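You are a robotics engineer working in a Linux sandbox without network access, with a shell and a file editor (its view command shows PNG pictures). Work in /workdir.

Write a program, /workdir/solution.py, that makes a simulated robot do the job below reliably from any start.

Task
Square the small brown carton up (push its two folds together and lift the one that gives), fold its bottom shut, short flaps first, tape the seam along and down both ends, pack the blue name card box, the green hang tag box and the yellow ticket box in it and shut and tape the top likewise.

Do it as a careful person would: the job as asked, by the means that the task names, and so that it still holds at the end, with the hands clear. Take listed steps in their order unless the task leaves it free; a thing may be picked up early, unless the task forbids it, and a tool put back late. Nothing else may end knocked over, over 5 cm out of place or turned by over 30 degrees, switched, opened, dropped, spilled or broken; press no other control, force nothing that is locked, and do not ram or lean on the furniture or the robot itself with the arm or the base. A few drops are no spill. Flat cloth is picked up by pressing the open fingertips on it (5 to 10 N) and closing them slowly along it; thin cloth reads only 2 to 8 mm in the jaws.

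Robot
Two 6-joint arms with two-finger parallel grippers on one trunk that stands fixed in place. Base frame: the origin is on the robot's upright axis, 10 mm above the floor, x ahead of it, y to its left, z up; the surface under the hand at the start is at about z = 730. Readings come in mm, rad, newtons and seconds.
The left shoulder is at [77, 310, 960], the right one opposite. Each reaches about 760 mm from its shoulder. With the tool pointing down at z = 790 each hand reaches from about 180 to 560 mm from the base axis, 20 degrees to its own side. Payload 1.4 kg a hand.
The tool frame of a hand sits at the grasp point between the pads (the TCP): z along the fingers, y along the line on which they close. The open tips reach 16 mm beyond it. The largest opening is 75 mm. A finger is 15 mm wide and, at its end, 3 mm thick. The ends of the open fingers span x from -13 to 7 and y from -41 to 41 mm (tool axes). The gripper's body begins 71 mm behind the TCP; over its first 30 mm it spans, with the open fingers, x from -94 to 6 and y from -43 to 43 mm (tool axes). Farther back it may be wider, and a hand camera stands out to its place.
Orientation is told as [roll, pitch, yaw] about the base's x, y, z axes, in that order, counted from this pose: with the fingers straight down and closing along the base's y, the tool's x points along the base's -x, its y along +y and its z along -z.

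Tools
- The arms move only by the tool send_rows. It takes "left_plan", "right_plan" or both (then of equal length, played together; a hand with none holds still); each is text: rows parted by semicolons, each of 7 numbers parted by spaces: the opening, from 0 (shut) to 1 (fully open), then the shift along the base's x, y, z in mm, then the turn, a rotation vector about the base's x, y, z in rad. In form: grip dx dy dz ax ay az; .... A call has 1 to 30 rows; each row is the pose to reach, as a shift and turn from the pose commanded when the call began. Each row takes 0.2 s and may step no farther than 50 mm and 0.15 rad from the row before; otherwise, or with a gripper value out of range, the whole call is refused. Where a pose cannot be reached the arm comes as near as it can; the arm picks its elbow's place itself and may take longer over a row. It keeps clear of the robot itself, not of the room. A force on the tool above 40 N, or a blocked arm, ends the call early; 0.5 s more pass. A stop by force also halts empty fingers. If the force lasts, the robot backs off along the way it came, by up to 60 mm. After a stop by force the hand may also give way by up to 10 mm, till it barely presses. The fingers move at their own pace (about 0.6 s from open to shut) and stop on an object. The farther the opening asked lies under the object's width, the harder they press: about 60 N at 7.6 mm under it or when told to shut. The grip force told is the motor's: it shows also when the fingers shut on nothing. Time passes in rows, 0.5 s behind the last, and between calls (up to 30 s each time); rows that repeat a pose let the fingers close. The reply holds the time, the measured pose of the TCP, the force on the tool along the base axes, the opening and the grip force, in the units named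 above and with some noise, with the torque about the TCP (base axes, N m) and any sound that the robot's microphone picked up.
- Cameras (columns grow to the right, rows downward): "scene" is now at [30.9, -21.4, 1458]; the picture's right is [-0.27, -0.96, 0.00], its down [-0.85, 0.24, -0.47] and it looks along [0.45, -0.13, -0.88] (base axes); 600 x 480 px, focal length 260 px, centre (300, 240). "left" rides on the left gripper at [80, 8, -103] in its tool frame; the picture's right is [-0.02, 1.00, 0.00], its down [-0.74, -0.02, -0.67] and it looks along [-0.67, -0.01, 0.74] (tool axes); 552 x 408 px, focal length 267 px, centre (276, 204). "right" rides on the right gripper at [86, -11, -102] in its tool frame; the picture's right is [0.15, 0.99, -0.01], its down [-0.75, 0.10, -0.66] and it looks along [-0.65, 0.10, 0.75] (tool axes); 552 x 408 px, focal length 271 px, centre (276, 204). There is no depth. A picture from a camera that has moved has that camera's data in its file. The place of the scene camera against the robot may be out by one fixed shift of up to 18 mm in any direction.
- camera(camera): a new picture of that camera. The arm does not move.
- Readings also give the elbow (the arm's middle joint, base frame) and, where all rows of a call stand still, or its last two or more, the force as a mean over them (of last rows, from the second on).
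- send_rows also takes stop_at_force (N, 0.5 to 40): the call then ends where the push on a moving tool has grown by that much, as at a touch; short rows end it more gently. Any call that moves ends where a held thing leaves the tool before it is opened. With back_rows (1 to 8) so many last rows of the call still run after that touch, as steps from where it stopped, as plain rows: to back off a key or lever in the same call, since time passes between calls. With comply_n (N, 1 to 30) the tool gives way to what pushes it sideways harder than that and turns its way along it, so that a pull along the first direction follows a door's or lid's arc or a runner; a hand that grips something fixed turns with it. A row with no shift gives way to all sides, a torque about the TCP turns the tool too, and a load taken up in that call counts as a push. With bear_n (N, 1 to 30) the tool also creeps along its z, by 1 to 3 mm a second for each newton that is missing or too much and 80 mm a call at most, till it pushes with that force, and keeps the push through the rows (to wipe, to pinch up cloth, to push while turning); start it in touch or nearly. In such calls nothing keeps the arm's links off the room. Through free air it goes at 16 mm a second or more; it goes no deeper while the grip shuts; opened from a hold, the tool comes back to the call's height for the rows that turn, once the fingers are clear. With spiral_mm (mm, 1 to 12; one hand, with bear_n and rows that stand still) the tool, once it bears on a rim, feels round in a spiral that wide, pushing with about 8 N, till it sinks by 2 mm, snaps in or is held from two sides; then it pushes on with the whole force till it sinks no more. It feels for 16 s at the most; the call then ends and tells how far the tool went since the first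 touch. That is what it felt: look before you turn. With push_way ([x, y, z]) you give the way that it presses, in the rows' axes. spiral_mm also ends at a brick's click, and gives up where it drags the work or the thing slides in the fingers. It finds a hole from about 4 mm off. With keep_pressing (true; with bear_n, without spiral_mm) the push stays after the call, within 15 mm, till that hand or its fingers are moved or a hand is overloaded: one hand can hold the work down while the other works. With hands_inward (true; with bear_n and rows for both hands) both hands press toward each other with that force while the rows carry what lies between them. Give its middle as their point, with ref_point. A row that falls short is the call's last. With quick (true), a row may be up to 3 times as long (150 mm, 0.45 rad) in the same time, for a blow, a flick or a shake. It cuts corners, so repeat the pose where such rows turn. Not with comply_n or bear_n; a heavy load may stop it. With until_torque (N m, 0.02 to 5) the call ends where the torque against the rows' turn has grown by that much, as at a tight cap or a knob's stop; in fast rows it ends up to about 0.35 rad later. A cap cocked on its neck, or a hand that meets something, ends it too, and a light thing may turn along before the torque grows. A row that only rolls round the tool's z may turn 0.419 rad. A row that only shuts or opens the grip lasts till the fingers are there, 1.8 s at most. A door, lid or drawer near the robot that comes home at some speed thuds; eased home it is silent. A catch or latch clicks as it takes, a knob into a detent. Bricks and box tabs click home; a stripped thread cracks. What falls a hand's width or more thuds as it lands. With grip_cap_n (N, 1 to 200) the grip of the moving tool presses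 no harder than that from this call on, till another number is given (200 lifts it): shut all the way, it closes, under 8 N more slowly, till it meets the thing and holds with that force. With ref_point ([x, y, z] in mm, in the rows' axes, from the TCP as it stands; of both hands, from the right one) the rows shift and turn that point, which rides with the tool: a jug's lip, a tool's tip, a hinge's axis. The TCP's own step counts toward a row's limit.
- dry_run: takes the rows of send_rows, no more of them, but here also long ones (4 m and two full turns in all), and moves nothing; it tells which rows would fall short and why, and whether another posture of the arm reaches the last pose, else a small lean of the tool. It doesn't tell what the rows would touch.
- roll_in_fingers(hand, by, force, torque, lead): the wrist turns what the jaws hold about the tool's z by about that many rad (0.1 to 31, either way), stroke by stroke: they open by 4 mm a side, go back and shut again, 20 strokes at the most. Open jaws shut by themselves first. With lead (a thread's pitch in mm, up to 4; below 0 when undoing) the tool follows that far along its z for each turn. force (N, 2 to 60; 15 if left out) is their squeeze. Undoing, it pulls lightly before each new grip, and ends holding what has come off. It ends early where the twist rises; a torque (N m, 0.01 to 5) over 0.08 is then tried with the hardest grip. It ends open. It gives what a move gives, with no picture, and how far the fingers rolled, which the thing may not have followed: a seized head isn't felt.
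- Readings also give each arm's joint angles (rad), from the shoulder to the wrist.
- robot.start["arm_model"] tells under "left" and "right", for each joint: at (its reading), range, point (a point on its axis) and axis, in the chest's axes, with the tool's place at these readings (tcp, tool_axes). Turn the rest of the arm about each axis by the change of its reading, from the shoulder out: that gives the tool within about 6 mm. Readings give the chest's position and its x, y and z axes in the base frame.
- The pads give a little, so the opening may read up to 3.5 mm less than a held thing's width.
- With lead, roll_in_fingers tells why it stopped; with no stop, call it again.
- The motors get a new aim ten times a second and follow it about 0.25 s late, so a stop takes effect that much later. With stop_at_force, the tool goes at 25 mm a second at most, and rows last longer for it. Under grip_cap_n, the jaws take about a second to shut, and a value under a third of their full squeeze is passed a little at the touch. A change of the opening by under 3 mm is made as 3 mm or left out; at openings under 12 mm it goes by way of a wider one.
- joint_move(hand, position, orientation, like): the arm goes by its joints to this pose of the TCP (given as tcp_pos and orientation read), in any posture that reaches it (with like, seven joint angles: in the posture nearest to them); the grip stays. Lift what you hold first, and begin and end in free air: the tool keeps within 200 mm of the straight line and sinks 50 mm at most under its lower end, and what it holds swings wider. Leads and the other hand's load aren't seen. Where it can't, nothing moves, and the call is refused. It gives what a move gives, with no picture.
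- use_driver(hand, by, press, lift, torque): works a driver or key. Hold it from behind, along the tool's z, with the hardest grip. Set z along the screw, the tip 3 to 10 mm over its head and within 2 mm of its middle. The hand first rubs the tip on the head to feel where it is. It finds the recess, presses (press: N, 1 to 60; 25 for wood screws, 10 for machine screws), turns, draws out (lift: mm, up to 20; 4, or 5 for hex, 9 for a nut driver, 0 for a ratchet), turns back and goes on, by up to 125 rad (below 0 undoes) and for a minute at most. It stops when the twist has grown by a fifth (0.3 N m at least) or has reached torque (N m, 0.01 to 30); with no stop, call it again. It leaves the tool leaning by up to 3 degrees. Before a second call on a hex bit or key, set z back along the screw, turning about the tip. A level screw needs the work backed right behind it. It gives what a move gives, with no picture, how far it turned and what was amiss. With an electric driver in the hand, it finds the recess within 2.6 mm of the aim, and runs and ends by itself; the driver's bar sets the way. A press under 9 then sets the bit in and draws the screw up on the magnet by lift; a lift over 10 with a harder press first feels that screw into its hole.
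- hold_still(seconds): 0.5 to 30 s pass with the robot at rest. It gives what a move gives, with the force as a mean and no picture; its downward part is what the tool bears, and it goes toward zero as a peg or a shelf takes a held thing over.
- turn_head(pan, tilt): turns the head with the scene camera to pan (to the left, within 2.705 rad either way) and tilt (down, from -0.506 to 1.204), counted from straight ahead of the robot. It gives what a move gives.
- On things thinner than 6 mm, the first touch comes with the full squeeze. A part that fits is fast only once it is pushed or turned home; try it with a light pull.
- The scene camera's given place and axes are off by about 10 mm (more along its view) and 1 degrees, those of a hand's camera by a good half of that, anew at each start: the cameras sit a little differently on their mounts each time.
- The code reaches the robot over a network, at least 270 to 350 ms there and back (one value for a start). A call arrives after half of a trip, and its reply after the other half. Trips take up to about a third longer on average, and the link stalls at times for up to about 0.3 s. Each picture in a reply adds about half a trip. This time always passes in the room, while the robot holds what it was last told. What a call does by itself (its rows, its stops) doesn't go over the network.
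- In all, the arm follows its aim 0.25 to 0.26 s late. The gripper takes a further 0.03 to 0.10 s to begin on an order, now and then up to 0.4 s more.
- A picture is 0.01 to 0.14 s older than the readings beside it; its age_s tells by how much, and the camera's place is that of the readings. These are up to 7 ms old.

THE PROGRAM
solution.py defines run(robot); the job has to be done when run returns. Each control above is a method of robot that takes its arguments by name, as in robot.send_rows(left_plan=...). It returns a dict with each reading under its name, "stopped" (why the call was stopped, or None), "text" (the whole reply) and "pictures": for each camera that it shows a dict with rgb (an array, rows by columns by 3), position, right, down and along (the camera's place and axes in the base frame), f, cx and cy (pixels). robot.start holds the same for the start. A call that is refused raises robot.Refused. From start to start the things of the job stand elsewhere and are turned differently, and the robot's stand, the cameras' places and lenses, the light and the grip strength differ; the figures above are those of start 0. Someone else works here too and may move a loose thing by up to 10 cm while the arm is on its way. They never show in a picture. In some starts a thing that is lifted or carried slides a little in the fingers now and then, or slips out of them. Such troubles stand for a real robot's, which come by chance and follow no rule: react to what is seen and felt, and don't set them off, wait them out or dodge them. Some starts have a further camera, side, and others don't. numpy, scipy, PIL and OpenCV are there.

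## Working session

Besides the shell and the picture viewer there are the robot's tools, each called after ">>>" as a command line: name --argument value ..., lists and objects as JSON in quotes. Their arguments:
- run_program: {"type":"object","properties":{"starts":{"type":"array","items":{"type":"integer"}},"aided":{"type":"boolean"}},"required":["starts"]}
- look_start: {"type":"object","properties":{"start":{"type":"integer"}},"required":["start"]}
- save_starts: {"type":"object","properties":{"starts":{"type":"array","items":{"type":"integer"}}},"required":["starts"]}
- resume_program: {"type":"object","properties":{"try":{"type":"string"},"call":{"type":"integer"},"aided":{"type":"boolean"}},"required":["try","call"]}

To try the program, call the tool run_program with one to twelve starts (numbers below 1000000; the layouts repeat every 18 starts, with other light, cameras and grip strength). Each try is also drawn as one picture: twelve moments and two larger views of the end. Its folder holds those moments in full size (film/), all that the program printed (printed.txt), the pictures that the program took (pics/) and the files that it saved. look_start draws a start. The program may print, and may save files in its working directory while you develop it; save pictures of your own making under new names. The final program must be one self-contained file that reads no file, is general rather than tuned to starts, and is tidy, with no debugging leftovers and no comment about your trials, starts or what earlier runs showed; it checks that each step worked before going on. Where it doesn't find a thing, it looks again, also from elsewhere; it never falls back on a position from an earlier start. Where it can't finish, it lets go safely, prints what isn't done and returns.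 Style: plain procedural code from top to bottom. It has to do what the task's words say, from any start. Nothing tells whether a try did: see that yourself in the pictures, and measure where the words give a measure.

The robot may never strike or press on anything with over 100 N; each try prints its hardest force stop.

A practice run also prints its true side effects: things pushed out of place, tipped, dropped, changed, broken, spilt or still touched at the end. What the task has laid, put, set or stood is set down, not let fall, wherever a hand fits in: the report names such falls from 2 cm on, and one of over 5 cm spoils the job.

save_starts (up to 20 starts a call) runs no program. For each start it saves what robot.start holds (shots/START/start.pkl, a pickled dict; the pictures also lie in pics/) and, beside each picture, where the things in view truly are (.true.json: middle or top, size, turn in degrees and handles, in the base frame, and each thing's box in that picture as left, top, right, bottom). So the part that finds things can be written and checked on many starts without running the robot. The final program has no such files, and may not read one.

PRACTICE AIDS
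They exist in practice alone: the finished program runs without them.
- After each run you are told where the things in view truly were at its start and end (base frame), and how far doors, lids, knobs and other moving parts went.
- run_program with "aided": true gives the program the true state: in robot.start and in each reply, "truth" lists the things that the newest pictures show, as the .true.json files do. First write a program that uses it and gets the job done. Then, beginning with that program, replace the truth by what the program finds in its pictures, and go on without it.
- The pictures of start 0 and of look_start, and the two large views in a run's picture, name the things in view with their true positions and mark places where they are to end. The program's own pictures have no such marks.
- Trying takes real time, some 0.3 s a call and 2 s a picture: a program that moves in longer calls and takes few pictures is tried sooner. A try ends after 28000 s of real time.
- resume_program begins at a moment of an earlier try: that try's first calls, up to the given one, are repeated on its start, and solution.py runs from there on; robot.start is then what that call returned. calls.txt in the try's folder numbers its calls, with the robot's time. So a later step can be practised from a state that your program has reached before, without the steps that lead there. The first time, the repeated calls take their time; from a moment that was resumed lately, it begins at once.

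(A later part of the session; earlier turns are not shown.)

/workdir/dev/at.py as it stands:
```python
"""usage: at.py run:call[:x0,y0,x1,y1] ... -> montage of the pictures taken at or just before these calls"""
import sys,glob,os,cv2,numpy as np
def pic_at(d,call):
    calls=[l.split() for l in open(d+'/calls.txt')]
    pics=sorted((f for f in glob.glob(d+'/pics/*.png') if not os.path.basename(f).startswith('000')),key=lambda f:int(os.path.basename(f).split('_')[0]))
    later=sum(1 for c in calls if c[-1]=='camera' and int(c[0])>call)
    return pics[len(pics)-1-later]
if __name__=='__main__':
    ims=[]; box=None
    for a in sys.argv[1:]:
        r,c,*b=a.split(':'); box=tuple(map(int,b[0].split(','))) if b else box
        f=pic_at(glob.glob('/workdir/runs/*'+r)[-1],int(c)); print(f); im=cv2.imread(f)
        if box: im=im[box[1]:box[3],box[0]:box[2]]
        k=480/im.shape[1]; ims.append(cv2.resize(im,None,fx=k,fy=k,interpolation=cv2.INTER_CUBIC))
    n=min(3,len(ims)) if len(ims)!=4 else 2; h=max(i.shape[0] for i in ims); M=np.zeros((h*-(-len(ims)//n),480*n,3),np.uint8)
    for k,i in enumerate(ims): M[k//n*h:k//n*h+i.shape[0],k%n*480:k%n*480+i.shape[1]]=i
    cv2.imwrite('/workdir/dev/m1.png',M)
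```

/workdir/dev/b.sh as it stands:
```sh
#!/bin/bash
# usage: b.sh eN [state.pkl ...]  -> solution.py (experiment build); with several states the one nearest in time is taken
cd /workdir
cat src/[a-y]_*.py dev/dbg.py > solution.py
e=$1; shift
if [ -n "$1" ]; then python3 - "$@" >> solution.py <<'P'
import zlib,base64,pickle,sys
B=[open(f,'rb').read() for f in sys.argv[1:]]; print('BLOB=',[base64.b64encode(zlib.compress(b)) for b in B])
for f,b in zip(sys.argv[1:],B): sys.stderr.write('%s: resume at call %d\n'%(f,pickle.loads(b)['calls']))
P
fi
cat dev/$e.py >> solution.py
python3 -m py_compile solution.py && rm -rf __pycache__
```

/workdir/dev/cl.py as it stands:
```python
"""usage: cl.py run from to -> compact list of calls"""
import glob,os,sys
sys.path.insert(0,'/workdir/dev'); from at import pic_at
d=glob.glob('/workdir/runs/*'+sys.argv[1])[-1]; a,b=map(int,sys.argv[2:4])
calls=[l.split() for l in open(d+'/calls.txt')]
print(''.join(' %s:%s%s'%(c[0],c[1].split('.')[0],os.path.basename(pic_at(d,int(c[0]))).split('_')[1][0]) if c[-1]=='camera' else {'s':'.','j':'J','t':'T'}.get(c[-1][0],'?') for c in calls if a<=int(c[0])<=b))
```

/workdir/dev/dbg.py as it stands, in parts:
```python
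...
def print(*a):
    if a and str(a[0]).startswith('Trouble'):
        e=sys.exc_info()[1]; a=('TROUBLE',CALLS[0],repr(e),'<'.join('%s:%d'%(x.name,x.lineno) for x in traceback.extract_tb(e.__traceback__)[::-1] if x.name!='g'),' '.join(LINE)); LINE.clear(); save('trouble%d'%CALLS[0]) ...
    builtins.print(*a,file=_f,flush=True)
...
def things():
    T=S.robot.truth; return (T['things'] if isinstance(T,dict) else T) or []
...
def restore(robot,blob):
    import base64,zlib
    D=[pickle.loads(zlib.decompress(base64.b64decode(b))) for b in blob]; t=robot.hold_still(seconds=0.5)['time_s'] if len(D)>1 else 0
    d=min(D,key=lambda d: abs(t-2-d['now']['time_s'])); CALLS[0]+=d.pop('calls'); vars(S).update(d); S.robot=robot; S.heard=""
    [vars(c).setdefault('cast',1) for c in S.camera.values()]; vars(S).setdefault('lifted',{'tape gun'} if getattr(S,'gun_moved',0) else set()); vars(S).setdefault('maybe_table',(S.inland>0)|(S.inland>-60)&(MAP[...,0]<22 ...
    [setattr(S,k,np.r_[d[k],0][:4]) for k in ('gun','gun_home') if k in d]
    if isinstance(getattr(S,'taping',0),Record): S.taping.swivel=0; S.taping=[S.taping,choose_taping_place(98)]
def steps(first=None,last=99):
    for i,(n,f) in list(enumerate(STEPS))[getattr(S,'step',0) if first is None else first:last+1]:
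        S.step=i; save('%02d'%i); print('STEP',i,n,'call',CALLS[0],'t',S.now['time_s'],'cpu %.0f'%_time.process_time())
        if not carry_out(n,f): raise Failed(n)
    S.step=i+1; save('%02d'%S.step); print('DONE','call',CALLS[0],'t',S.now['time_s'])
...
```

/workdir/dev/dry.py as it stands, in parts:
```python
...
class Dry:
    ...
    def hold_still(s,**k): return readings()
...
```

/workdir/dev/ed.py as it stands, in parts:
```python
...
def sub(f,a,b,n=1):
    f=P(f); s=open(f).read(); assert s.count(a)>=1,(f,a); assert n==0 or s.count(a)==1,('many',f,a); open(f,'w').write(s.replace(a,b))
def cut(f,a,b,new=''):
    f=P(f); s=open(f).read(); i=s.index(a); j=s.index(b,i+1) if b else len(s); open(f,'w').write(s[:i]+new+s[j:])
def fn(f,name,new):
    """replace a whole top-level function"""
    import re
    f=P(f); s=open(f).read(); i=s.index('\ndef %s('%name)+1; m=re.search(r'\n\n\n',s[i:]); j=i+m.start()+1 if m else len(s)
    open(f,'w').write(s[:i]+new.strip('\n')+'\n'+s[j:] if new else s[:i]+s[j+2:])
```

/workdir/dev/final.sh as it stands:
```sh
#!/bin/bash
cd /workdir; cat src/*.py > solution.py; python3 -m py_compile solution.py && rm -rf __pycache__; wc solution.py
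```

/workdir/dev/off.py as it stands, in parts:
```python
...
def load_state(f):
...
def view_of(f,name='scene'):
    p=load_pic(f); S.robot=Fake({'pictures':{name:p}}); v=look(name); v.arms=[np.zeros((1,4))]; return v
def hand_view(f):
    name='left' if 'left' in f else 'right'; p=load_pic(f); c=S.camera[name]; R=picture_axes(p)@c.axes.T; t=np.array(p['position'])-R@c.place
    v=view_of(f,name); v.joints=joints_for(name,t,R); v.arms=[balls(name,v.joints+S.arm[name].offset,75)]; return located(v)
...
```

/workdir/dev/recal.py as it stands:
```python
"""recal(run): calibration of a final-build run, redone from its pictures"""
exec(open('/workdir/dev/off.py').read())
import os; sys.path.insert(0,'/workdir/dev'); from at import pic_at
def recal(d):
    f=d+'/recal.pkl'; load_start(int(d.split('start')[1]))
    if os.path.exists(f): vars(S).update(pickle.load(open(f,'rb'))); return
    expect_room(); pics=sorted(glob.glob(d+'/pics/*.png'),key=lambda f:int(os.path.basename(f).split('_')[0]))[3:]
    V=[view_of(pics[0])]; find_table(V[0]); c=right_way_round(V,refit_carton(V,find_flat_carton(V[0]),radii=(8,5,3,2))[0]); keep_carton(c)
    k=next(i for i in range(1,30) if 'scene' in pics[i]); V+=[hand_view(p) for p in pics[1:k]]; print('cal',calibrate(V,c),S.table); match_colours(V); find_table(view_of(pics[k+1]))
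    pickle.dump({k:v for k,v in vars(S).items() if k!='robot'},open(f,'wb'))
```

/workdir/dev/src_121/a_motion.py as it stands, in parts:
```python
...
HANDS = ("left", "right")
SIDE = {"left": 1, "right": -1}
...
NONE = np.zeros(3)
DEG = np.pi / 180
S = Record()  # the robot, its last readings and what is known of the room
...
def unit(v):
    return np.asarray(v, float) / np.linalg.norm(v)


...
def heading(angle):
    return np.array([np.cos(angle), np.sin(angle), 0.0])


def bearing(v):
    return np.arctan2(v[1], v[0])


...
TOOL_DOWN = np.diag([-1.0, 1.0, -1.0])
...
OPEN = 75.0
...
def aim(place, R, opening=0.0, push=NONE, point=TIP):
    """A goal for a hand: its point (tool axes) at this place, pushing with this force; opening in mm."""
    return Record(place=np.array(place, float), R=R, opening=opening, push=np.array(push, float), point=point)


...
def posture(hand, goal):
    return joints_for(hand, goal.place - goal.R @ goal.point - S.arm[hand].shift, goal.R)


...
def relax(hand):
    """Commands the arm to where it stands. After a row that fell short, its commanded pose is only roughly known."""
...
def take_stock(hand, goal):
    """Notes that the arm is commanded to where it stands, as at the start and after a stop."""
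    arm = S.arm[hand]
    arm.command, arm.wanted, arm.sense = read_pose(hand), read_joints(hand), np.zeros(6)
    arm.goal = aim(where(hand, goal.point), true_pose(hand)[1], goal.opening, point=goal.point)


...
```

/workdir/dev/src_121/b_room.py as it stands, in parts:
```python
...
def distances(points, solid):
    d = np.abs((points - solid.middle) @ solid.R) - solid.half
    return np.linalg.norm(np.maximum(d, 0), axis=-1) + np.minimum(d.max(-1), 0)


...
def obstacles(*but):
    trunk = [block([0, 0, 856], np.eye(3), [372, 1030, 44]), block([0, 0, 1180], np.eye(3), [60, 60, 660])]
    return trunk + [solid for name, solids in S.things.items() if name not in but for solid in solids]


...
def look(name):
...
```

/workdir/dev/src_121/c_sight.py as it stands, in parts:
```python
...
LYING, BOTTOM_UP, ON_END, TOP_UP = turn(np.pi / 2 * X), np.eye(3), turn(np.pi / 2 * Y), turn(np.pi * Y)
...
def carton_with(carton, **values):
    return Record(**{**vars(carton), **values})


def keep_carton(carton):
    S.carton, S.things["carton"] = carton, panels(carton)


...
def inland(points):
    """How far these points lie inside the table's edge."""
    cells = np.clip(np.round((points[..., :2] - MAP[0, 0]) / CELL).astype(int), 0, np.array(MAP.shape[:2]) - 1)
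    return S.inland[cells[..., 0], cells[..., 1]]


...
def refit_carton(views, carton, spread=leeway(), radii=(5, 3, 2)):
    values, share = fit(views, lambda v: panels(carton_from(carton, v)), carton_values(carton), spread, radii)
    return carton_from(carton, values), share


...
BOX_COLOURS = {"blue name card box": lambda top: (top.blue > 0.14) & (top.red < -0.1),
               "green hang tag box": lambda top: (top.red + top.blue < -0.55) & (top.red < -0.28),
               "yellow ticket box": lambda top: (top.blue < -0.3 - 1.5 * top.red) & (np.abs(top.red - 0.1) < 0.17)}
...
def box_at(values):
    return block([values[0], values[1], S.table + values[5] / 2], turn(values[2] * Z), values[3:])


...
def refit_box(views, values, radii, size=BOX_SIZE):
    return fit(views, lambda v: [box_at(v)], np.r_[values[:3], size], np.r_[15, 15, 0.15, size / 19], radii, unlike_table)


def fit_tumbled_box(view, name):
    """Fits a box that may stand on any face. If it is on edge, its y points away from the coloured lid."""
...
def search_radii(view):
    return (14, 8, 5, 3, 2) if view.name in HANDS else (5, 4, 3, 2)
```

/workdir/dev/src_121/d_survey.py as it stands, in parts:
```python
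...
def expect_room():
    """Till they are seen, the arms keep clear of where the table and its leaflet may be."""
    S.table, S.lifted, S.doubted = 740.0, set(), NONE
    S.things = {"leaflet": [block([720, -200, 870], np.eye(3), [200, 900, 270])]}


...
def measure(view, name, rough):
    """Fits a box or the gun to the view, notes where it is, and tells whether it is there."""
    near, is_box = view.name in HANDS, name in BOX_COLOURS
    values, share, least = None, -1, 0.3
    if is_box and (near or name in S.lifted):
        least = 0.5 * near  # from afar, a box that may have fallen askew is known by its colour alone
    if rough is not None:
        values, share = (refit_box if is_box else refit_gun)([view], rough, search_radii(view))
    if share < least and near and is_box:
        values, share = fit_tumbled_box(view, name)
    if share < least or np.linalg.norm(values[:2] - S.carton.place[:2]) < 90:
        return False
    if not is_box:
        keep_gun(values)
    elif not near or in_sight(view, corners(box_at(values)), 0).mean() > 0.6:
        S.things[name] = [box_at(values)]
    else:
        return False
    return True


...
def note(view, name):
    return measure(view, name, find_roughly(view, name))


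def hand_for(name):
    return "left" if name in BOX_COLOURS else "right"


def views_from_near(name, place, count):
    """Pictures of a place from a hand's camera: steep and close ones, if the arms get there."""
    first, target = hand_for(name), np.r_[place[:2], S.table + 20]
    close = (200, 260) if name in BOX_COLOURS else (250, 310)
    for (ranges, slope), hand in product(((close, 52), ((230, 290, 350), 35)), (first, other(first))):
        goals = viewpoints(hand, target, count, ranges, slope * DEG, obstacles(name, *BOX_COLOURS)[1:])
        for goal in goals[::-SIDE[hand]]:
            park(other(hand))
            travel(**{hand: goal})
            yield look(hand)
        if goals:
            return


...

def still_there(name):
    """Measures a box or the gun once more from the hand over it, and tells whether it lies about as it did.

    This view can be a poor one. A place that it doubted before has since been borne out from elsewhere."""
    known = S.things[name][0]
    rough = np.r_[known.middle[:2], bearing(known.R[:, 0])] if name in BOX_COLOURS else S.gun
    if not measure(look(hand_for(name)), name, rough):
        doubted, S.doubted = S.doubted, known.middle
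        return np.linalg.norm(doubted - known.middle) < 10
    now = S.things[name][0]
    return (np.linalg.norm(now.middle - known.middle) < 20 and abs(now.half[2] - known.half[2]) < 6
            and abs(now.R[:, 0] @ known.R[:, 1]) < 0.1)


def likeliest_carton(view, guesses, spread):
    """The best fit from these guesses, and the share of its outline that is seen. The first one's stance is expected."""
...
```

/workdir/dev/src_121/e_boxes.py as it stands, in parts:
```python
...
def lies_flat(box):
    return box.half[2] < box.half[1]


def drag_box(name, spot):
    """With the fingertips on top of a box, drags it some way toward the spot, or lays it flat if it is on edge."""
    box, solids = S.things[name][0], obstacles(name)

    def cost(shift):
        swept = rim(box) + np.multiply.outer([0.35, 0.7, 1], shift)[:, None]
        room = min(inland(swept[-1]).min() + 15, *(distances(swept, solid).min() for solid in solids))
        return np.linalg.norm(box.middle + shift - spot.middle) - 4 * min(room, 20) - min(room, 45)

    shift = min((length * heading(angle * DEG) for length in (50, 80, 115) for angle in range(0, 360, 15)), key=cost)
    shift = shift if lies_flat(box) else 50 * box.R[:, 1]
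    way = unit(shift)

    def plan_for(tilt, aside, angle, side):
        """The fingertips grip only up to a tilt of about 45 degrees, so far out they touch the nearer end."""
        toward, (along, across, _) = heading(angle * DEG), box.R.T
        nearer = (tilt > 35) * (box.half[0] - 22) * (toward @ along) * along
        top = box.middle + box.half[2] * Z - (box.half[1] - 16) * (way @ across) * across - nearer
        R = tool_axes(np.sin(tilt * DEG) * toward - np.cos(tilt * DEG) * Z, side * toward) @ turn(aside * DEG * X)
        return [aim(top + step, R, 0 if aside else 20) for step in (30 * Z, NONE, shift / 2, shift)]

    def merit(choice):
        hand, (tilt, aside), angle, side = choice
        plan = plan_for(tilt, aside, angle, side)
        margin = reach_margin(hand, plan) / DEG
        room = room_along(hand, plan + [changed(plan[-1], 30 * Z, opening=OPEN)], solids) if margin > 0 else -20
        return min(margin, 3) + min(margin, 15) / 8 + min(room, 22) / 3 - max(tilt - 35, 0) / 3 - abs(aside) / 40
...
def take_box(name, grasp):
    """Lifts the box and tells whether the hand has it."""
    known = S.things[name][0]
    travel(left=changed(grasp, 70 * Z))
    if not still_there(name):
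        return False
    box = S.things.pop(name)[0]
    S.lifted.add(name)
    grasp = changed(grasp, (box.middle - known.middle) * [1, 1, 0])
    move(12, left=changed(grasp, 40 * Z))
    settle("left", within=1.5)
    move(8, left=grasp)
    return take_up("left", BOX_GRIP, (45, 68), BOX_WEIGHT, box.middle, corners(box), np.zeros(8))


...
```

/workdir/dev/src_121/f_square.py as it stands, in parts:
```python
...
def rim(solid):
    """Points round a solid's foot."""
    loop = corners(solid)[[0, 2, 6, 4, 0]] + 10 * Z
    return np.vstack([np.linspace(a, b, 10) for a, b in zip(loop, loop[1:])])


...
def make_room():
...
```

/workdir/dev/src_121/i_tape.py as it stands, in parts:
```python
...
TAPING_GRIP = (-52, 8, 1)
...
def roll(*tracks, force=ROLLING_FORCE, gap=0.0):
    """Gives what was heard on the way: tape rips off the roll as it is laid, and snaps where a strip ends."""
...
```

```bash
cd /workdir; sed -n '/^def joint_margin/,/^def play/p' src/a_motion.py; grep -n "^LOW\|^HIGH\|FOREARM_BEND =\|^STIFF" src/a_motion.py
```

```text
def joint_margin(q):
    """The least angle to a joint's limit; 2 mm left to stretch count as a degree."""
    return min(np.minimum(q - LOW, HIGH - q).min(), 0.56 * (q[2] - FOREARM_BEND) ** 2)


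def torques(links, force, place):
    return np.einsum("ij,ij->i", links[3], np.cross(place - links[2], force))


def own_weight(links):
    _, R, at, _ = links
    masses = ((2, 14.4, (at[1] + at[2]) / 2), (3, 9.6, (at[2] + at[3]) / 2), (4, 4.6, 0.2 * at[3] + 0.8 * at[4]),
              (6, 10.3, at[5] + 63 * R[:, 2]))
    return sum(torques(links, -weight * Z, place) * (np.arange(6) < count) for count, weight, place in masses)


def load_torques(hand, links):
    weight, place = S.arm[hand].load
    return torques(links, -weight * Z, links[0] + links[1] @ place)


def reading_error(hand, q):
    """What the true joint angles have over those that are read."""
    links = chain(hand, q)
    return S.arm[hand].offset + GEAR_GIVE * (own_weight(links) + load_torques(hand, links))


def read_pose(hand):
    return (np.array(S.now[hand + "_tcp_pos"], float),
            Rotation.from_euler("xyz", S.now[hand + "_orientation"]).as_matrix() @ TOOL_DOWN)


def read_joints(hand):
    return joints_for(hand, *read_pose(hand))


def true_pose(hand, q=None):
    q = read_joints(hand) if q is None else q
    p, R = chain(hand, q + reading_error(hand, q))[:2]
    return p + S.arm[hand].shift, R


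def where(hand, point=TIP):
    p, R = true_pose(hand)
    return p + R @ point


def aim(place, R, opening=0.0, push=NONE, point=TIP):
    """A goal for a hand: its point (tool axes) at this place, pushing with this force; opening in mm."""
    return Record(place=np.array(place, float), R=R, opening=opening, push=np.array(push, float), point=point)


def changed(goal, shift=NONE, **values):
    return Record(**{**vars(goal), "place": goal.place + shift, **values})


def posture(hand, goal):
    return joints_for(hand, goal.place - goal.R @ goal.point - S.arm[hand].shift, goal.R)


def reach_margin(hand, goals):
    return min(joint_margin(posture(hand, goal) - S.arm[hand].offset) for goal in goals)


def command_for(hand, goal):
    """The pose to command so that the soft joints come to rest at the goal and push as it says."""
    arm = S.arm[hand]
    q = posture(hand, goal)
    links = chain(hand, q)
    q = q - reading_error(hand, q)
    arm.sense = np.clip(arm.sense + (q - arm.wanted) / 0.003, -1, 1)
    arm.wanted = q
    effort = torques(links, goal.push, goal.place) - load_torques(hand, links)
    friction = FRICTION + LOAD_FRICTION * np.abs(effort - own_weight(links))
    q = q + effort / STIFFNESS + friction * arm.sense + arm.trim
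    return chain(hand, np.clip(q, LOW + 0.01, HIGH - 0.01))[:2]


def rows_for(paths):
    """For each row, every hand's opening and commanded pose; a step that is too long for one row is divided."""
    rows, last = [], {hand: S.arm[hand].command for hand in paths}
    for goals in zip(*paths.values()):
        commands = {hand: command_for(hand, goal) for hand, goal in zip(paths, goals)}
        steps = {hand: (p - last[hand][0], turn_vector(R @ last[hand][1].T)) for hand, (p, R) in commands.items()}
        count = 1 + int(max(max(np.linalg.norm(shift) / 49, np.linalg.norm(angle) / 0.145) for shift, angle in steps.values()))
        for part in np.arange(1, count + 1) / count:
            rows.append({hand: (goal.opening, last[hand][0] + part * steps[hand][0], turn(part * steps[hand][1]) @ last[hand][1])
                         for hand, goal in zip(paths, goals)})
        last = commands
    return rows


def play(paths, **options):
66:LOW = np.array([-2.58, -1.535, 0.30, -1.535, -1.535, -2.059])
67:HIGH = np.array([2.58, 2.059, 3.054, 1.535, 1.535, 2.059])
68:STIFFNESS = np.array([80, 80, 80, 10, 10, 10]) * 1000.0
72:UPPER_ARM, FOREARM, FOREARM_BEND = 264.0, np.hypot(245, 60), np.arctan2(60, 245)
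```

```bash
cd /workdir && cat > dev/t_drag9.py <<'E'
exec(open('/workdir/dev/recal.py').read())
d='runs/121_start194'; recal(d); n='green hang tag box'
keep_carton(carton_with(S.carton,place=np.array([412,18,0.]),yaw=-93*DEG,shear=np.pi/2,stance=TOP_UP,flaps=np.array([[1.57]*4,[0]*4]),taped={0}))
S.things['yellow ticket box']=[box_at([380,326,5*DEG,97,57,34])]
park=lambda *a: 0; settle=lambda *a,**k: 0; travel=lambda **k: 0
def move(s,**k):
    (h,g),=k.items(); t=g[0]; e=g[3]
    print(h,'at',((t.place-b.middle)@b.R).round(),'shift',((e.place-t.place)@b.R).round(),'z',(t.R[:,2]@b.R),'y',t.R[:,1]@b.R,t.opening,(posture(h,t)/DEG).round())
for v in ([656,37,45,91,57,34],[619,69,224,92,34,56],[584,179,223,92,35,58],[615,147,223,92,35,58],[562,195,223,97,34,58]):
    b=box_at(np.r_[v[:2],v[2]*DEG,v[3:]]); S.things[n]=[b]; drag_box(n,box_at([440,230,0,97,57,34]))
E
python3 dev/t_drag9.py; grep -n "^TIP\b\|^TIP =" src/a_motion.py; grep -n "def tool_axes" -A6 src/a_motion.py
```

```text
left at [  0. -12.  17.] shift [ 30. 111.   0.] z [-0.   -0.69 -0.72] y [ 1. -0.  0.] 20 [-21.  72.  41.  25. -17.  18.]
left at [ 0. -1. 28.] shift [ 0. 50.  0.] z [ 0.    0.45 -0.89] y [ 0.76 -0.58 -0.29] 0 [ -14.   58.   64.   35.  -14. -110.]
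left at [ 0. -2. 29.] shift [ 0. 50.  0.] z [ 0.13  0.56 -0.82] y [-0.97  0.22 -0.  ] 20 [ -7.  49.  74.  34. -27.  47.]
left at [ 0. -2. 29.] shift [ 0. 50.  0.] z [-0.3   0.49 -0.82] y [-0.85 -0.53 -0.  ] 20 [-15.  50.  75.  20.   0.  -0.]
left at [-0. -1. 29.] shift [ 0. 50.  0.] z [-0.01  0.42 -0.91] y [-1.   -0.03  0.  ] 20 [ -9.  46.  77.  36. -14.  33.]
74:TIP = np.array([0.0, 0.0, 16.0])
56:def tool_axes(along, camera_side):
57-    """Tool orientation with the fingers along one direction and the camera toward another."""
58-    z = unit(along)
59-    x = unit(camera_side - z * (camera_side @ z))
60-    return np.column_stack([x, cross(z, x), z])
61-
62-
```

```bash
cd /workdir && cat > dev/t_edge2.py <<'E'
exec(open('/workdir/dev/recal.py').read())
from multiprocessing import Pool
def one(d):
    if not os.path.exists(d+'/state_01.pkl'): return []
    load_state(d+'/state_01.pkl'); out=[]
    for l in open(d+'/out.txt'):
        m=re.match(r'\s+meas (\d+) ([lr]) (blue|green|yellow) (ok|NO) (\S+) \[(\S+) (\S+)\] (\S+)(.*)',l)
        if not m: continue
        n=next(k for k in BOX_COLOURS if k.startswith(m[3])); v=hand_view(pic_at(d,int(m[1])))
        if m[4]=='NO': continue
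        x,s=refit_box([v],np.r_[float(m[6]),float(m[7]),float(m[8])*DEG],search_radii(v)); y,t=fit_tumbled_box(v,n)
        out.append((d[5:],int(m[1]),m[3],s,t,x,y,m[9].split()[-1] if m[9].strip() else ''))
    return out
if __name__=='__main__':
    with Pool(2) as p: R=sum(p.map(one,sorted(glob.glob('runs/112_*')+glob.glob('runs/107_*')+glob.glob('runs/101_*'))),[])
    pickle.dump(R,open('/tmp/edge.pkl','wb')); print(len(R),np.percentile([r[3] for r in R],[1,5,25,50,75]))
    for d,c,n,s,t,x,y,tilt in R:
        if y is not None and t>s+0.03 and (y[5]>45 or np.linalg.norm(x[:2]-y[:2])>4): print(d,c,n,'%.2f %.2f'%(s,t),x[3:].round(),y[3:].round(),(y[:2]-x[:2]).round(),tilt)
E
time OMP_NUM_THREADS=1 python3 dev/t_edge2.py
```

```text
506 [0.47 0.58 0.75 0.82 0.87]
101_start109 100 yellow 0.53 0.57 [97. 57. 34.] [99. 56. 35.] [-16.  10.] t0
101_start112 66 green 0.48 0.83 [98. 57. 35.] [98. 55. 34.] [-3.  8.] t0
101_start116 62 green 0.71 0.82 [97. 59. 35.] [89. 59. 34.] [-0.  4.] t0
101_start118 90 blue 0.50 0.57 [93. 53. 33.] [99. 33. 54.] [-8.  4.] t0
101_start121 43 green 0.41 0.54 [95. 53. 34.] [94. 53. 34.] [4. 2.] t0
101_start121 59 yellow 0.50 0.80 [97. 56. 34.] [99. 55. 35.] [ 9. 13.] t0
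101_start121 448 yellow 0.75 0.78 [90. 54. 32.] [99. 53. 34.] [-11.  -0.] t0
101_start122 417 green 0.43 0.50 [96. 57. 34.] [94. 57. 35.] [-6.  8.] t0
107_start133 40 green 0.48 0.59 [97. 57. 35.] [98. 54. 34.] [-10.  10.] t0
107_start133 423 green 0.73 0.88 [97. 56. 34.] [87. 56. 33.] [-6. -1.] t0
107_start135 61 green 0.60 0.71 [97. 56. 35.] [99. 56. 35.] [ 1. 15.] t0
107_start136 70 green 0.88 0.96 [93. 55. 34.] [ 59.  35. 100.] [-7. -1.] t0
107_start137 414 green 0.77 0.93 [89. 57. 33.] [93. 56. 34.] [-6.  1.] t0
107_start139 40 green 0.85 0.93 [92. 55. 34.] [ 59.  35. 100.] [-0.  6.] t0
107_start139 85 blue 0.53 0.72 [97. 55. 34.] [99. 54. 35.] [-15.   4.] t0
107_start142 47 yellow 0.86 1.00 [96. 59. 35.] [57. 33. 91.] [ 0. 46.] t0
112_start151 69 blue 0.62 0.70 [92. 54. 33.] [99. 54. 34.] [-5.  1.] t0
112_start152 62 green 0.77 0.86 [100.  58.  35.] [89. 59. 34.] [-0.  6.] t0
112_start152 69 green 0.76 0.82 [96. 58. 34.] [89. 59. 34.] [-1.  9.] t0
112_start153 423 green 0.69 0.81 [94. 54. 33.] [99. 54. 35.] [-6.  2.] t0
real	1m53.724s
user	3m16.959s
sys	0m7.466s
```

```bash
cd /workdir && python3 - <<'E'
exec(open('/workdir/dev/ed.py').read())
sub('d','''    if share < least and near and is_box:
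        values, share = fit_tumbled_box(view, name)
''','''    if share < 0.8 and near and is_box:
        tumbled = fit_tumbled_box(view, name)
        if share < least or tumbled[1] > share + 0.15:
            values, share = tumbled
''')
sub('d','740.0, set(), NONE','740.0, set(), []')
sub('d','''    """Pictures of a place from a hand's camera: steep and close ones, if the arms get there."""''',
'''    """Pictures of a place from a hand's camera: steep and close ones, if the arms get there. After a doubt, others first."""''')
sub('d','for goal in goals[::-SIDE[hand]]:','for goal in np.roll(goals[::-SIDE[hand]], -len(S.doubted)):')
fn('d','still_there','''def still_there(name):
    """Measures a box or the gun once more from the hand over it, and tells whether it lies about as it did.

    This view can be a poor one. A place that it doubted before has since been borne out from elsewhere."""
    known = S.things[name][0]
    rough = np.r_[known.middle[:2], bearing(known.R[:, 0])] if name in BOX_COLOURS else S.gun
    if measure(look(hand_for(name)), name, rough):
        now = S.things[name][0]
        same = (np.linalg.norm(now.middle - known.middle) < 20 and abs(now.half[2] - known.half[2]) < 6
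                and abs(now.R[:, 0] @ known.R[:, 1]) < 0.1)
    else:
        same = any(np.linalg.norm(place - known.middle) < 10 for place in S.doubted)
    S.doubted = [] if same else [*S.doubted, known.middle]
    return same
''')
cut('e','def drag_box','    way = unit(shift)','''def drag_box(name, spot):
    """With the fingertips on top of a box, drags it some way toward the spot.

    One on edge is tipped flat instead, by its leading edge, once it has room to land within easy reach."""
    box, solids = S.things[name][0], obstacles(name)

    def room_for(shift):
        swept = rim(box) + np.multiply.outer([0.35, 0.7, 1], shift)[:, None]
        return min(inland(swept[-1]).min() + 15, *(distances(swept, solid).min() for solid in solids))

    def cost(shift):
        return np.linalg.norm(box.middle + shift - spot.middle) - np.minimum(room_for(shift), [20, 45]) @ [4, 1]

    shift = min((length * heading(angle * DEG) for length in (50, 80, 115) for angle in range(0, 360, 15)), key=cost)
    over = 50 * box.R[:, 1]
    lands_well = room_for(over) > 12 and np.linalg.norm((box.middle + over)[:2] - [60, 300]) < 560
    tipping = not lies_flat(box) and (lands_well or cost(shift) > cost(NONE) - 10)
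    shift, ahead = (over, 9) if tipping else (shift, min(-5, 16 - box.half[1]))
''')
sub('e','top = box.middle + box.half[2] * Z - (box.half[1] - 16) * (way @ across) * across - nearer','top = box.middle + box.half[2] * Z + ahead * (way @ across) * across - nearer')
sub('e','R, 0 if aside else 20)','R, 20 if lies_flat(box) and not aside else 0)')
E
sed -n '/^def drag_box/,/def merit/p' src/e_boxes.py | tail -16; python3 dev/names.py; sed -n '/^def make_room/,$p' src/k_places.py
```

```text
    shift = min((length * heading(angle * DEG) for length in (50, 80, 115) for angle in range(0, 360, 15)), key=cost)
    over = 50 * box.R[:, 1]
    lands_well = room_for(over) > 12 and np.linalg.norm((box.middle + over)[:2] - [60, 300]) < 560
    tipping = not lies_flat(box) and (lands_well or cost(shift) > cost(NONE) - 10)
    shift, ahead = (over, 9) if tipping else (shift, min(-5, 16 - box.half[1]))
    way = unit(shift)

    def plan_for(tilt, aside, angle, side):
        """The fingertips grip only up to a tilt of about 45 degrees, so far out they touch the nearer end."""
        toward, (along, across, _) = heading(angle * DEG), box.R.T
        nearer = (tilt > 35) * (box.half[0] - 22) * (toward @ along) * along
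        top = box.middle + box.half[2] * Z + ahead * (way @ across) * across - nearer
        R = tool_axes(np.sin(tilt * DEG) * toward - np.cos(tilt * DEG) * Z, side * toward) @ turn(aside * DEG * X)
        return [aim(top + step, R, 20 if lies_flat(box) and not aside else 0) for step in (30 * Z, NONE, shift / 2, shift)]

    def merit(choice):
unused [] lines 2635 longest 136
```

```bash
cd /workdir; grep -h -A22 "^def make_room" src/*.py; grep -o "S\.[a-z_]* *\(,\|=\)" src/*.py | sed 's/.*S\.//; s/[ ,=]*$//' | sort -u | tr '\n' ' '
```

```text
def make_room():
    choose_work_place()
    S.folding = Record(place=np.array([418.0, 20, 0]), yaw=-np.pi / 2)
    S.taping = [choose_taping_place(height) for height in SEAM_HEIGHT]
    lasting = [floor_area(spot.place, 0, -135, 135, -135, 140) for spot in (S.folding, *S.taping)]
    S.zone = [*lasting, floor_area(S.work.place, S.work.yaw, -275, 300, -140, 140),
              *(floor_area(place, yaw, -195, 195, -130, 130) for place, yaw in sliding_way(S.carton))]
    clear_boxes()
    S.zone = lasting


def slide_flat_carton():
    """Slides the flat carton to the work place under two fingertips."""
    for attempt in range(9):
        carton = locate_carton([S.carton])
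        way = [(carton.place, carton.yaw)] + sliding_way(carton)[:5]
        if len(way) == 2 and np.linalg.norm(way[1][0] - carton.place) < 18 and abs(way[1][1] - carton.yaw) < 6 * DEG:
            return
        swing = way[-1][1] - carton.yaw
        paths = {}
        for hand in HANDS:
            spots = np.array([place + (S.table + 9) * Z - SIDE[hand] * 92 * heading(S.work.yaw + yaw - carton.yaw - swing / 2)
                              for place, yaw in way])
arm camera carton doubted folding grey grip gun gun_home gun_yaw heard held inland lifted maybe_table now robot seam table taping things work zone 
```

```bash
cd /workdir && cat > dev/mk194.py <<'E'
exec(open('/workdir/dev/recal.py').read())
d='runs/121_start194'; recal(d); n='green hang tag box'
clear_boxes=lambda: 0; make_room()
keep_carton(carton_with(S.carton,place=np.array([412,18,0.]),yaw=-93*DEG,shear=np.pi/2,stance=TOP_UP,flaps=np.array([[1.57]*4,[0]*4]),taped={0}))
v=view_of(pic_at(d,367)); keep_carton(refit_carton([v],S.carton)[0]); print(note(v,'tape gun'),S.gun,S.carton.place); S.gun_home=S.gun; S.gun_yaw=S.gun[2]
S.lifted={'tape gun','blue name card box'}; S.grip=TAPING_GRIP
S.things['yellow ticket box']=[box_at([380,326,5*DEG,97,57,34])]; S.things[n]=[box_at([600,110,45*DEG,97,57,34])]; S.step=11
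pickle.dump({k:v for k,v in vars(S).items() if k!='robot'}|{'calls':433},open('dev/s194.pkl','wb'))
E
python3 dev/mk194.py && cat > dev/e194.py <<'E'
def main(robot):
    S.now=robot.hold_still(seconds=0.5)
    for h in HANDS: take_stock(h,aim(NONE,TOOL_DOWN,min(OPEN,S.now[h+'_width']))); relax(h)
    steps(11,12)
E
sed -i "s/setdefault('doubted',NONE)/__setitem__('doubted',[])/" dev/dbg.py; dev/b.sh e194 dev/s194.pkl
```

```text
Traceback (most recent call last):
  File "/workdir/dev/mk194.py", line 3, in <module>
    clear_boxes=lambda: 0; make_room()
                           ~~~~~~~~~^^
  File "/workdir/src/f_square.py", line 54, in make_room
    choose_work_place()
    ~~~~~~~~~~~~~~~~~^^
  File "/workdir/src/f_square.py", line 36, in choose_work_place
    place = min((np.array([x, y, 0.0]) for x in range(380, 531, 10) for y in range(-120, 41, 10)), key=cost)
  File "/workdir/src/f_square.py", line 32, in cost
    room_round(floor_area(place, yaw, -115, 255, -116, 116)) - 30,
    ~~~~~~~~~~^^^^^^^^^^^^^^^^^^^^^^^^^^^^^^^^^^^^^^^^^^^^^^
  File "/workdir/src/f_square.py", line 24, in room_round
    return min(distances(points, part).min() for part in S.things["leaflet"] + S.things["tape gun"])
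                                                                               ~~~~~~~~^^^^^^^^^^^^
KeyError: 'tape gun'
Traceback (most recent call last):
  File "<stdin>", line 2, in <module>
FileNotFoundError: [Errno 2] No such file or directory: 'dev/s194.pkl'
cat: dev/e194.py: No such file or directory
```

>>> resume_program --try "121_start194" --call 432

```text
start 194: the program ran to its end; ended at 1152 s after 3 calls; force stops 0; side effects: none; picture: runs/123_start194/film.png
truly, at the start (base frame, mm): blue name card box middle [530.0, -48.0, 767.0], turned 75.0 degrees; small brown carton inside top [495.0, -238.0, 822.0], turned -115.0 degrees; green hang tag box middle [654.0, 31.0, 767.0], turned -136.0 degrees; yellow ticket box middle [401.0, 11.0, 767.0], turned 100.0 degrees; small brown carton back bottom flap middle [399.0, -348.0, 759.0], turned to 0.0 degrees (shut 90.0, open 0.0); small brown carton front bottom flap middle [458.0, -220.0, 750.0], turned to 0.0 degrees (shut 90.0, open 0.0); small brown carton left bottom flap middle [478.0, -186.0, 756.0], turned to 0.0 degrees (shut 90.0, open 0.0); small brown carton back wall middle [473.0, -381.0, 759.0], turned to 178.0 degrees (shut 90.0, open 0.0); small brown carton left wall middle [548.0, -218.0, 756.0], turned to 2.0 degrees (shut 90.0, open 0.0); small brown carton back top flap middle [547.0, -415.0, 759.0], turned to 0.0 degrees (shut 90.0, open 0.0); small brown carton front top flap middle [605.0, -288.0, 750.0], turned to 0.0 degrees (shut 90.0, open 0.0); small brown carton left top flap middle [619.0, -250.0, 756.0], turned to 0.0 degrees (shut 90.0, open 0.0)
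truly, at the end (base frame, mm): small brown carton middle [489.0, 12.0, 796.0], turned -93.0 degrees; blue name card box middle [450.0, 16.0, 774.0], turned 86.0 degrees; green hang tag box middle [628.0, 62.0, 776.0], turned -136.0 degrees; yellow ticket box middle [386.0, 324.0, 767.0], turned -175.0 degrees; small brown carton left top flap middle [424.0, 125.0, 873.0], turned to 1.1 degrees (shut 90.0, open 0.0); small brown carton front top flap middle [489.0, 12.0, 877.0], turned to 0.2 degrees (shut 90.0, open 0.0); small brown carton left wall middle [424.0, 126.0, 796.0], turned to 87.7 degrees (shut 90.0, open 0.0); small brown carton left bottom flap middle [423.0, 90.0, 754.0], turned to 89.9 degrees (shut 90.0, open 0.0); small brown carton back top flap middle [346.0, 15.0, 877.0], turned to 0.9 degrees (shut 90.0, open 0.0); small brown carton back wall middle [346.0, 15.0, 796.0], turned to 92.3 degrees (shut 90.0, open 0.0); small brown carton right top flap middle [411.0, -97.0, 873.0], turned to 1.2 degrees (shut 90.0, open 0.0); small brown carton right bottom flap middle [412.0, -62.0, 754.0], turned to 89.9 degrees (shut 90.0, open 0.0); small brown carton right wall middle [411.0, -98.0, 796.0], turned to 87.7 degrees (shut 90.0, open 0.0); red tape gun middle [528.0, -561.0, 777.0], turned -94.0 degrees
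truly, parts that move: small brown carton back bottom flap turns from 90 (shut) to 0 (open) degrees: 0 at the start, -4.3 to 90.4 on the way, 90.2 at the end; small brown carton front bottom flap turns from 90 (shut) to 0 (open) degrees: 0 at the start, -5 to 90.3 on the way, 90.2 at the end; small brown carton left bottom flap turns from 90 (shut) to 0 (open) degrees: 0 at the start, 0 to 157.5 on the way, 89.9 at the end; small brown carton back wall turns from 90 (shut) to 0 (open) degrees: 178 at the start, 45 to 178 on the way, 92.3 at the end; small brown carton left wall turns from 90 (shut) to 0 (open) degrees: 2 at the start, 2 to 135 on the way, 87.7 at the end; small brown carton back top flap turns from 90 (shut) to 0 (open) degrees: 0 at the start, -0.5 to 3.9 on the way, 0.9 at the end; small brown carton front top flap turns from 90 (shut) to 0 (open) degrees: 0 at the start, -2.7 to 4.9 on the way, 0.2 at the end; small brown carton left top flap turns from 90 (shut) to 0 (open) degrees: 0 at the start, -1.8 to 5.3 on the way, 1.1 at the end
```

```bash
cd /workdir && dev/final.sh; d=$(ls -d runs/*_start194 | tail -1); cut -c1-200 $d/out.txt
```

```text
  2635  15998 122407 solution.py
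FAILED 0 KeyError('left') learn_cameras:536<run:2720
## 3 crash  
```

```bash
cd /workdir && sed -i "s/^clear_boxes=lambda: 0; make_room()/clear_boxes=lambda: 0; note(view_of(pic_at(d,367)),'tape gun'); make_room()/" dev/mk194.py && python3 dev/mk194.py; cat > dev/e194.py <<'E'
def main(robot):
    S.now=robot.hold_still(seconds=0.5)
    for h in HANDS: take_stock(h,aim(NONE,TOOL_DOWN,min(OPEN,S.now[h+'_width']))); relax(h)
    steps(11,12)
E
dev/b.sh e194 dev/s194.pkl
```

```text
True [ 527.75 -556.73   -1.62    0.  ] [415.16  10.33   0.  ]dev/s194.pkl: resume at call 433
```

>>> resume_program --try "121_start194" --call 432

```text
start 194: the program ran to its end; ended at 1648 s after 200 calls; force stops 0; side effects: none; picture: runs/124_start194/film.png
truly, at the start (base frame, mm): blue name card box middle [530.0, -48.0, 767.0], turned 75.0 degrees; small brown carton inside top [495.0, -238.0, 822.0], turned -115.0 degrees; green hang tag box middle [654.0, 31.0, 767.0], turned -136.0 degrees; yellow ticket box middle [401.0, 11.0, 767.0], turned 100.0 degrees; small brown carton back bottom flap middle [399.0, -348.0, 759.0], turned to 0.0 degrees (shut 90.0, open 0.0); small brown carton front bottom flap middle [458.0, -220.0, 750.0], turned to 0.0 degrees (shut 90.0, open 0.0); small brown carton left bottom flap middle [478.0, -186.0, 756.0], turned to 0.0 degrees (shut 90.0, open 0.0); small brown carton back wall middle [473.0, -381.0, 759.0], turned to 178.0 degrees (shut 90.0, open 0.0); small brown carton left wall middle [548.0, -218.0, 756.0], turned to 2.0 degrees (shut 90.0, open 0.0); small brown carton back top flap middle [547.0, -415.0, 759.0], turned to 0.0 degrees (shut 90.0, open 0.0); small brown carton front top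 flap middle [605.0, -288.0, 750.0], turned to 0.0 degrees (shut 90.0, open 0.0); small brown carton left top flap middle [619.0, -250.0, 756.0], turned to 0.0 degrees (shut 90.0, open 0.0)
truly, at the end (base frame, mm): small brown carton middle [480.0, 12.0, 796.0], turned -94.0 degrees; blue name card box middle [450.0, 18.0, 774.0], turned 86.0 degrees; green hang tag box middle [377.0, 23.0, 772.0], turned 87.0 degrees; yellow ticket box middle [386.0, 324.0, 767.0], turned -175.0 degrees; small brown carton right top flap middle [401.0, -97.0, 873.0], turned to 1.2 degrees (shut 90.0, open 0.0); small brown carton right wall middle [401.0, -97.0, 796.0], turned to 87.7 degrees (shut 90.0, open 0.0); small brown carton right bottom flap middle [402.0, -62.0, 754.0], turned to 89.8 degrees (shut 90.0, open 0.0); small brown carton back top flap middle [335.0, 16.0, 877.0], turned to -1.4 degrees (shut 90.0, open 0.0); small brown carton back wall middle [336.0, 16.0, 796.0], turned to 92.3 degrees (shut 90.0, open 0.0); small brown carton back bottom flap middle [372.0, 14.0, 750.0], turned to 90.2 degrees (shut 90.0, open 0.0); small brown carton front top flap middle [480.0, 12.0, 877.0], turned to 0.2 degrees (shut 90.0, open 0.0); small brown carton left bottom flap middle [414.0, 90.0, 754.0], turned to 89.8 degrees (shut 90.0, open 0.0); small brown carton left top flap middle [415.0, 125.0, 873.0], turned to 1.1 degrees (shut 90.0, open 0.0); small brown carton left wall middle [415.0, 126.0, 796.0], turned to 87.7 degrees (shut 90.0, open 0.0)
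truly, parts that move: small brown carton back bottom flap turns from 90 (shut) to 0 (open) degrees: 0 at the start, 0 to 90.2 on the way, 90.2 at the end; small brown carton front bottom flap turns from 90 (shut) to 0 (open) degrees: 0 at the start, 0 to 90.2 on the way, 90.2 at the end; small brown carton left bottom flap turns from 90 (shut) to 0 (open) degrees: 0 at the start, 0 to 89.9 on the way, 89.8 at the end; small brown carton back wall turns from 90 (shut) to 0 (open) degrees: 178 at the start, 92.3 to 178 on the way, 92.3 at the end; small brown carton left wall turns from 90 (shut) to 0 (open) degrees: 2 at the start, 2 to 87.7 on the way, 87.7 at the end; small brown carton back top flap turns from 90 (shut) to 0 (open) degrees: 0 at the start, -2 to 0.9 on the way, -1.4 at the end; small brown carton front top flap turns from 90 (shut) to 0 (open) degrees: 0 at the start, 0 to 0.2 on the way, 0.2 at the end; small brown carton left top flap turns from 90 (shut) to 0 (open) degrees: 0 at the start, 0 to 1.1 on the way, 1.1 at the end
```

```bash
cd /workdir && dev/final.sh; d=$(ls -d runs/*_start194 | tail -1); cut -c1-200 $d/out.txt
```

```text
  2635  15998 122407 solution.py
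RELAX 435 left main<run
RELAX 436 right main<run
STEP 11 packing the green hang tag box call 436 t 1154.2 cpu 0
  meas 438 l green ok 0.13 [619 65] -136
   easiest pack_box<pack left -38
   easiest move_box<pack_box left -19
DRAG 438 green hang tag box [619 65] [506 240]
  meas 443 l green ok 0.93 [606 87] 45
   easiest pack_box<pack left -27
   easiest move_box<pack_box left -8
DRAG 443 green hang tag box [606 87] [506 240]
  meas 449 l green ok 0.84 [552 173] 43
   easiest pack_box<pack left -1
   easiest move_box<pack_box left -0
DRAG 449 green hang tag box [552 173] [506 240]
  meas 453 l green ok 0.95 [513 240] 44
  meas 456 l green ok 0.88 [517 243] 44
NOTE 463 take_up<take_box ['stopped in row 5 (left hand): the held thing left the tool; '] [-3 53 58 65 -1 -46]
TAKE 464 green False 74.8
INSPECT [414 16] [-94 89 91 90 90 90 1 0 1 -0] |  
INSIDE green hang tag box False
  meas 475 l green ok 0.88 [511 241] 43
  meas 478 l green ok 0.97 [515 243] 44
TAKE 483 green True 54.7
INSPECT [404 16] [-94 88 91 90 90 90 -0 -0 1 1] |  
INSIDE green hang tag box False
  meas 505 s green NO 0.47 [0 0] 0
SEARCH 505
  meas 508 s green NO 0.47 [0 0] 0
  meas 511 s green NO 0.47 [0 0] 0
  meas 513 l green NO 0.47 [0 0] 0
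  meas 515 l green NO 0.47 [0 0] 0
  meas 517 l green NO 0.47 [0 0] 0
  meas 519 l green NO 0.47 [0 0] 0
  meas 522 r green NO 0.47 [0 0] 0
  meas 524 r green NO 0.47 [0 0] 0
TROUBLE 524 Failed('the green hang tag box is not found') search:1292<look_round:1299<look_over:1306<rests_on_table:1470<pack:2534<carry_out:2616 
SEE 530 TOP_UP [408 16] yaw -94 sh 84 0.67  | 
  meas 531 s blue NO 0.00 [458 18] 90
  meas 531 s green NO 0.00 [0 0] 0
INSPECT [403 16] [-94 87 91 90 90 90 -0 1 1 3] |  
INSIDE green hang tag box False
  meas 540 s green NO 0.47 [0 0] 0
SEARCH 540
  meas 543 s green NO 0.47 [0 0] 0
  meas 546 s green NO 0.47 [0 0] 0
  meas 548 l green NO 0.47 [0 0] 0
  meas 550 l green NO 0.47 [0 0] 0
  meas 552 l green NO 0.47 [0 0] 0
  meas 554 l green NO 0.47 [0 0] 0
  meas 557 r green NO 0.47 [0 0] 0
  meas 559 r green NO 0.47 [0 0] 0
TROUBLE 559 Failed('the green hang tag box is not found') search:1292<look_round:1299<look_over:1306<rests_on_table:1470<pack:2534<carry_out:2616 
SEE 565 TOP_UP [408 12] yaw -94 sh 88 0.62  | 
  meas 566 s blue NO 0.00 [458 18] 90
  meas 566 s green NO 0.00 [0 0] 0
INSPECT [404 16] [-94 88 91 90 90 90 -0 1 1 3] |  
INSIDE green hang tag box False
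  meas 575 s green NO 0.50 [0 0] 0
SEARCH 575
  meas 578 s green NO 0.50 [0 0] 0
  meas 581 s green NO 0.50 [0 0] 0
  meas 583 l green NO 0.50 [0 0] 0
  meas 585 l green NO 0.50 [0 0] 0
  meas 587 l green NO 0.50 [0 0] 0
  meas 589 l green NO 0.50 [0 0] 0
  meas 592 r green NO 0.50 [0 0] 0
  meas 594 r green NO 0.50 [0 0] 0
TROUBLE 594 Failed('the green hang tag box is not found') search:1292<look_round:1299<look_over:1306<rests_on_table:1470<pack:2534<carry_out:2616 
SEE 600 TOP_UP [408 12] yaw -94 sh 89 0.64  | 
  meas 601 s blue NO 0.00 [458 18] 90
  meas 601 s green NO 0.00 [0 0] 0
INSPECT [405 17] [-94 90 91 90 90 90 -0 1 2 3] |  
INSIDE green hang tag box False
  meas 610 s green NO 0.42 [0 0] 0
SEARCH 610
  meas 613 s green NO 0.42 [0 0] 0
  meas 616 s green NO 0.42 [0 0] 0
  meas 618 l green NO 0.42 [0 0] 0
  meas 620 l green NO 0.42 [0 0] 0
  meas 622 l green NO 0.42 [0 0] 0
  meas 624 l green NO 0.42 [0 0] 0
  meas 627 r green NO 0.42 [0 0] 0
  meas 629 r green NO 0.42 [0 0] 0
TROUBLE 629 Failed('the green hang tag box is not found') search:1292<look_round:1299<look_over:1306<rests_on_table:1470<pack:2534<carry_out:2616 
FAILED 630 Failed('packing the green hang tag box') steps:2711<main:2815<run:2721
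## 633 crash  
```

```bash
cd /workdir && head -2 runs/124_start194/calls.txt; tail -1 runs/124_start194/calls.txt; python3 dev/at.py 124_start194:{438,443,453,494,496,499} > /tmp/p.txt; python3 - <<'E'
import cv2
im=cv2.imread('/workdir/dev/m1.png'); cv2.imwrite('/workdir/dev/m1.png',cv2.resize(im,None,fx=.75,fy=.75,interpolation=cv2.INTER_AREA))
E
```

```text
1 2.7 s send_rows
2 5.6 s send_rows
632 1647.2 s camera
```

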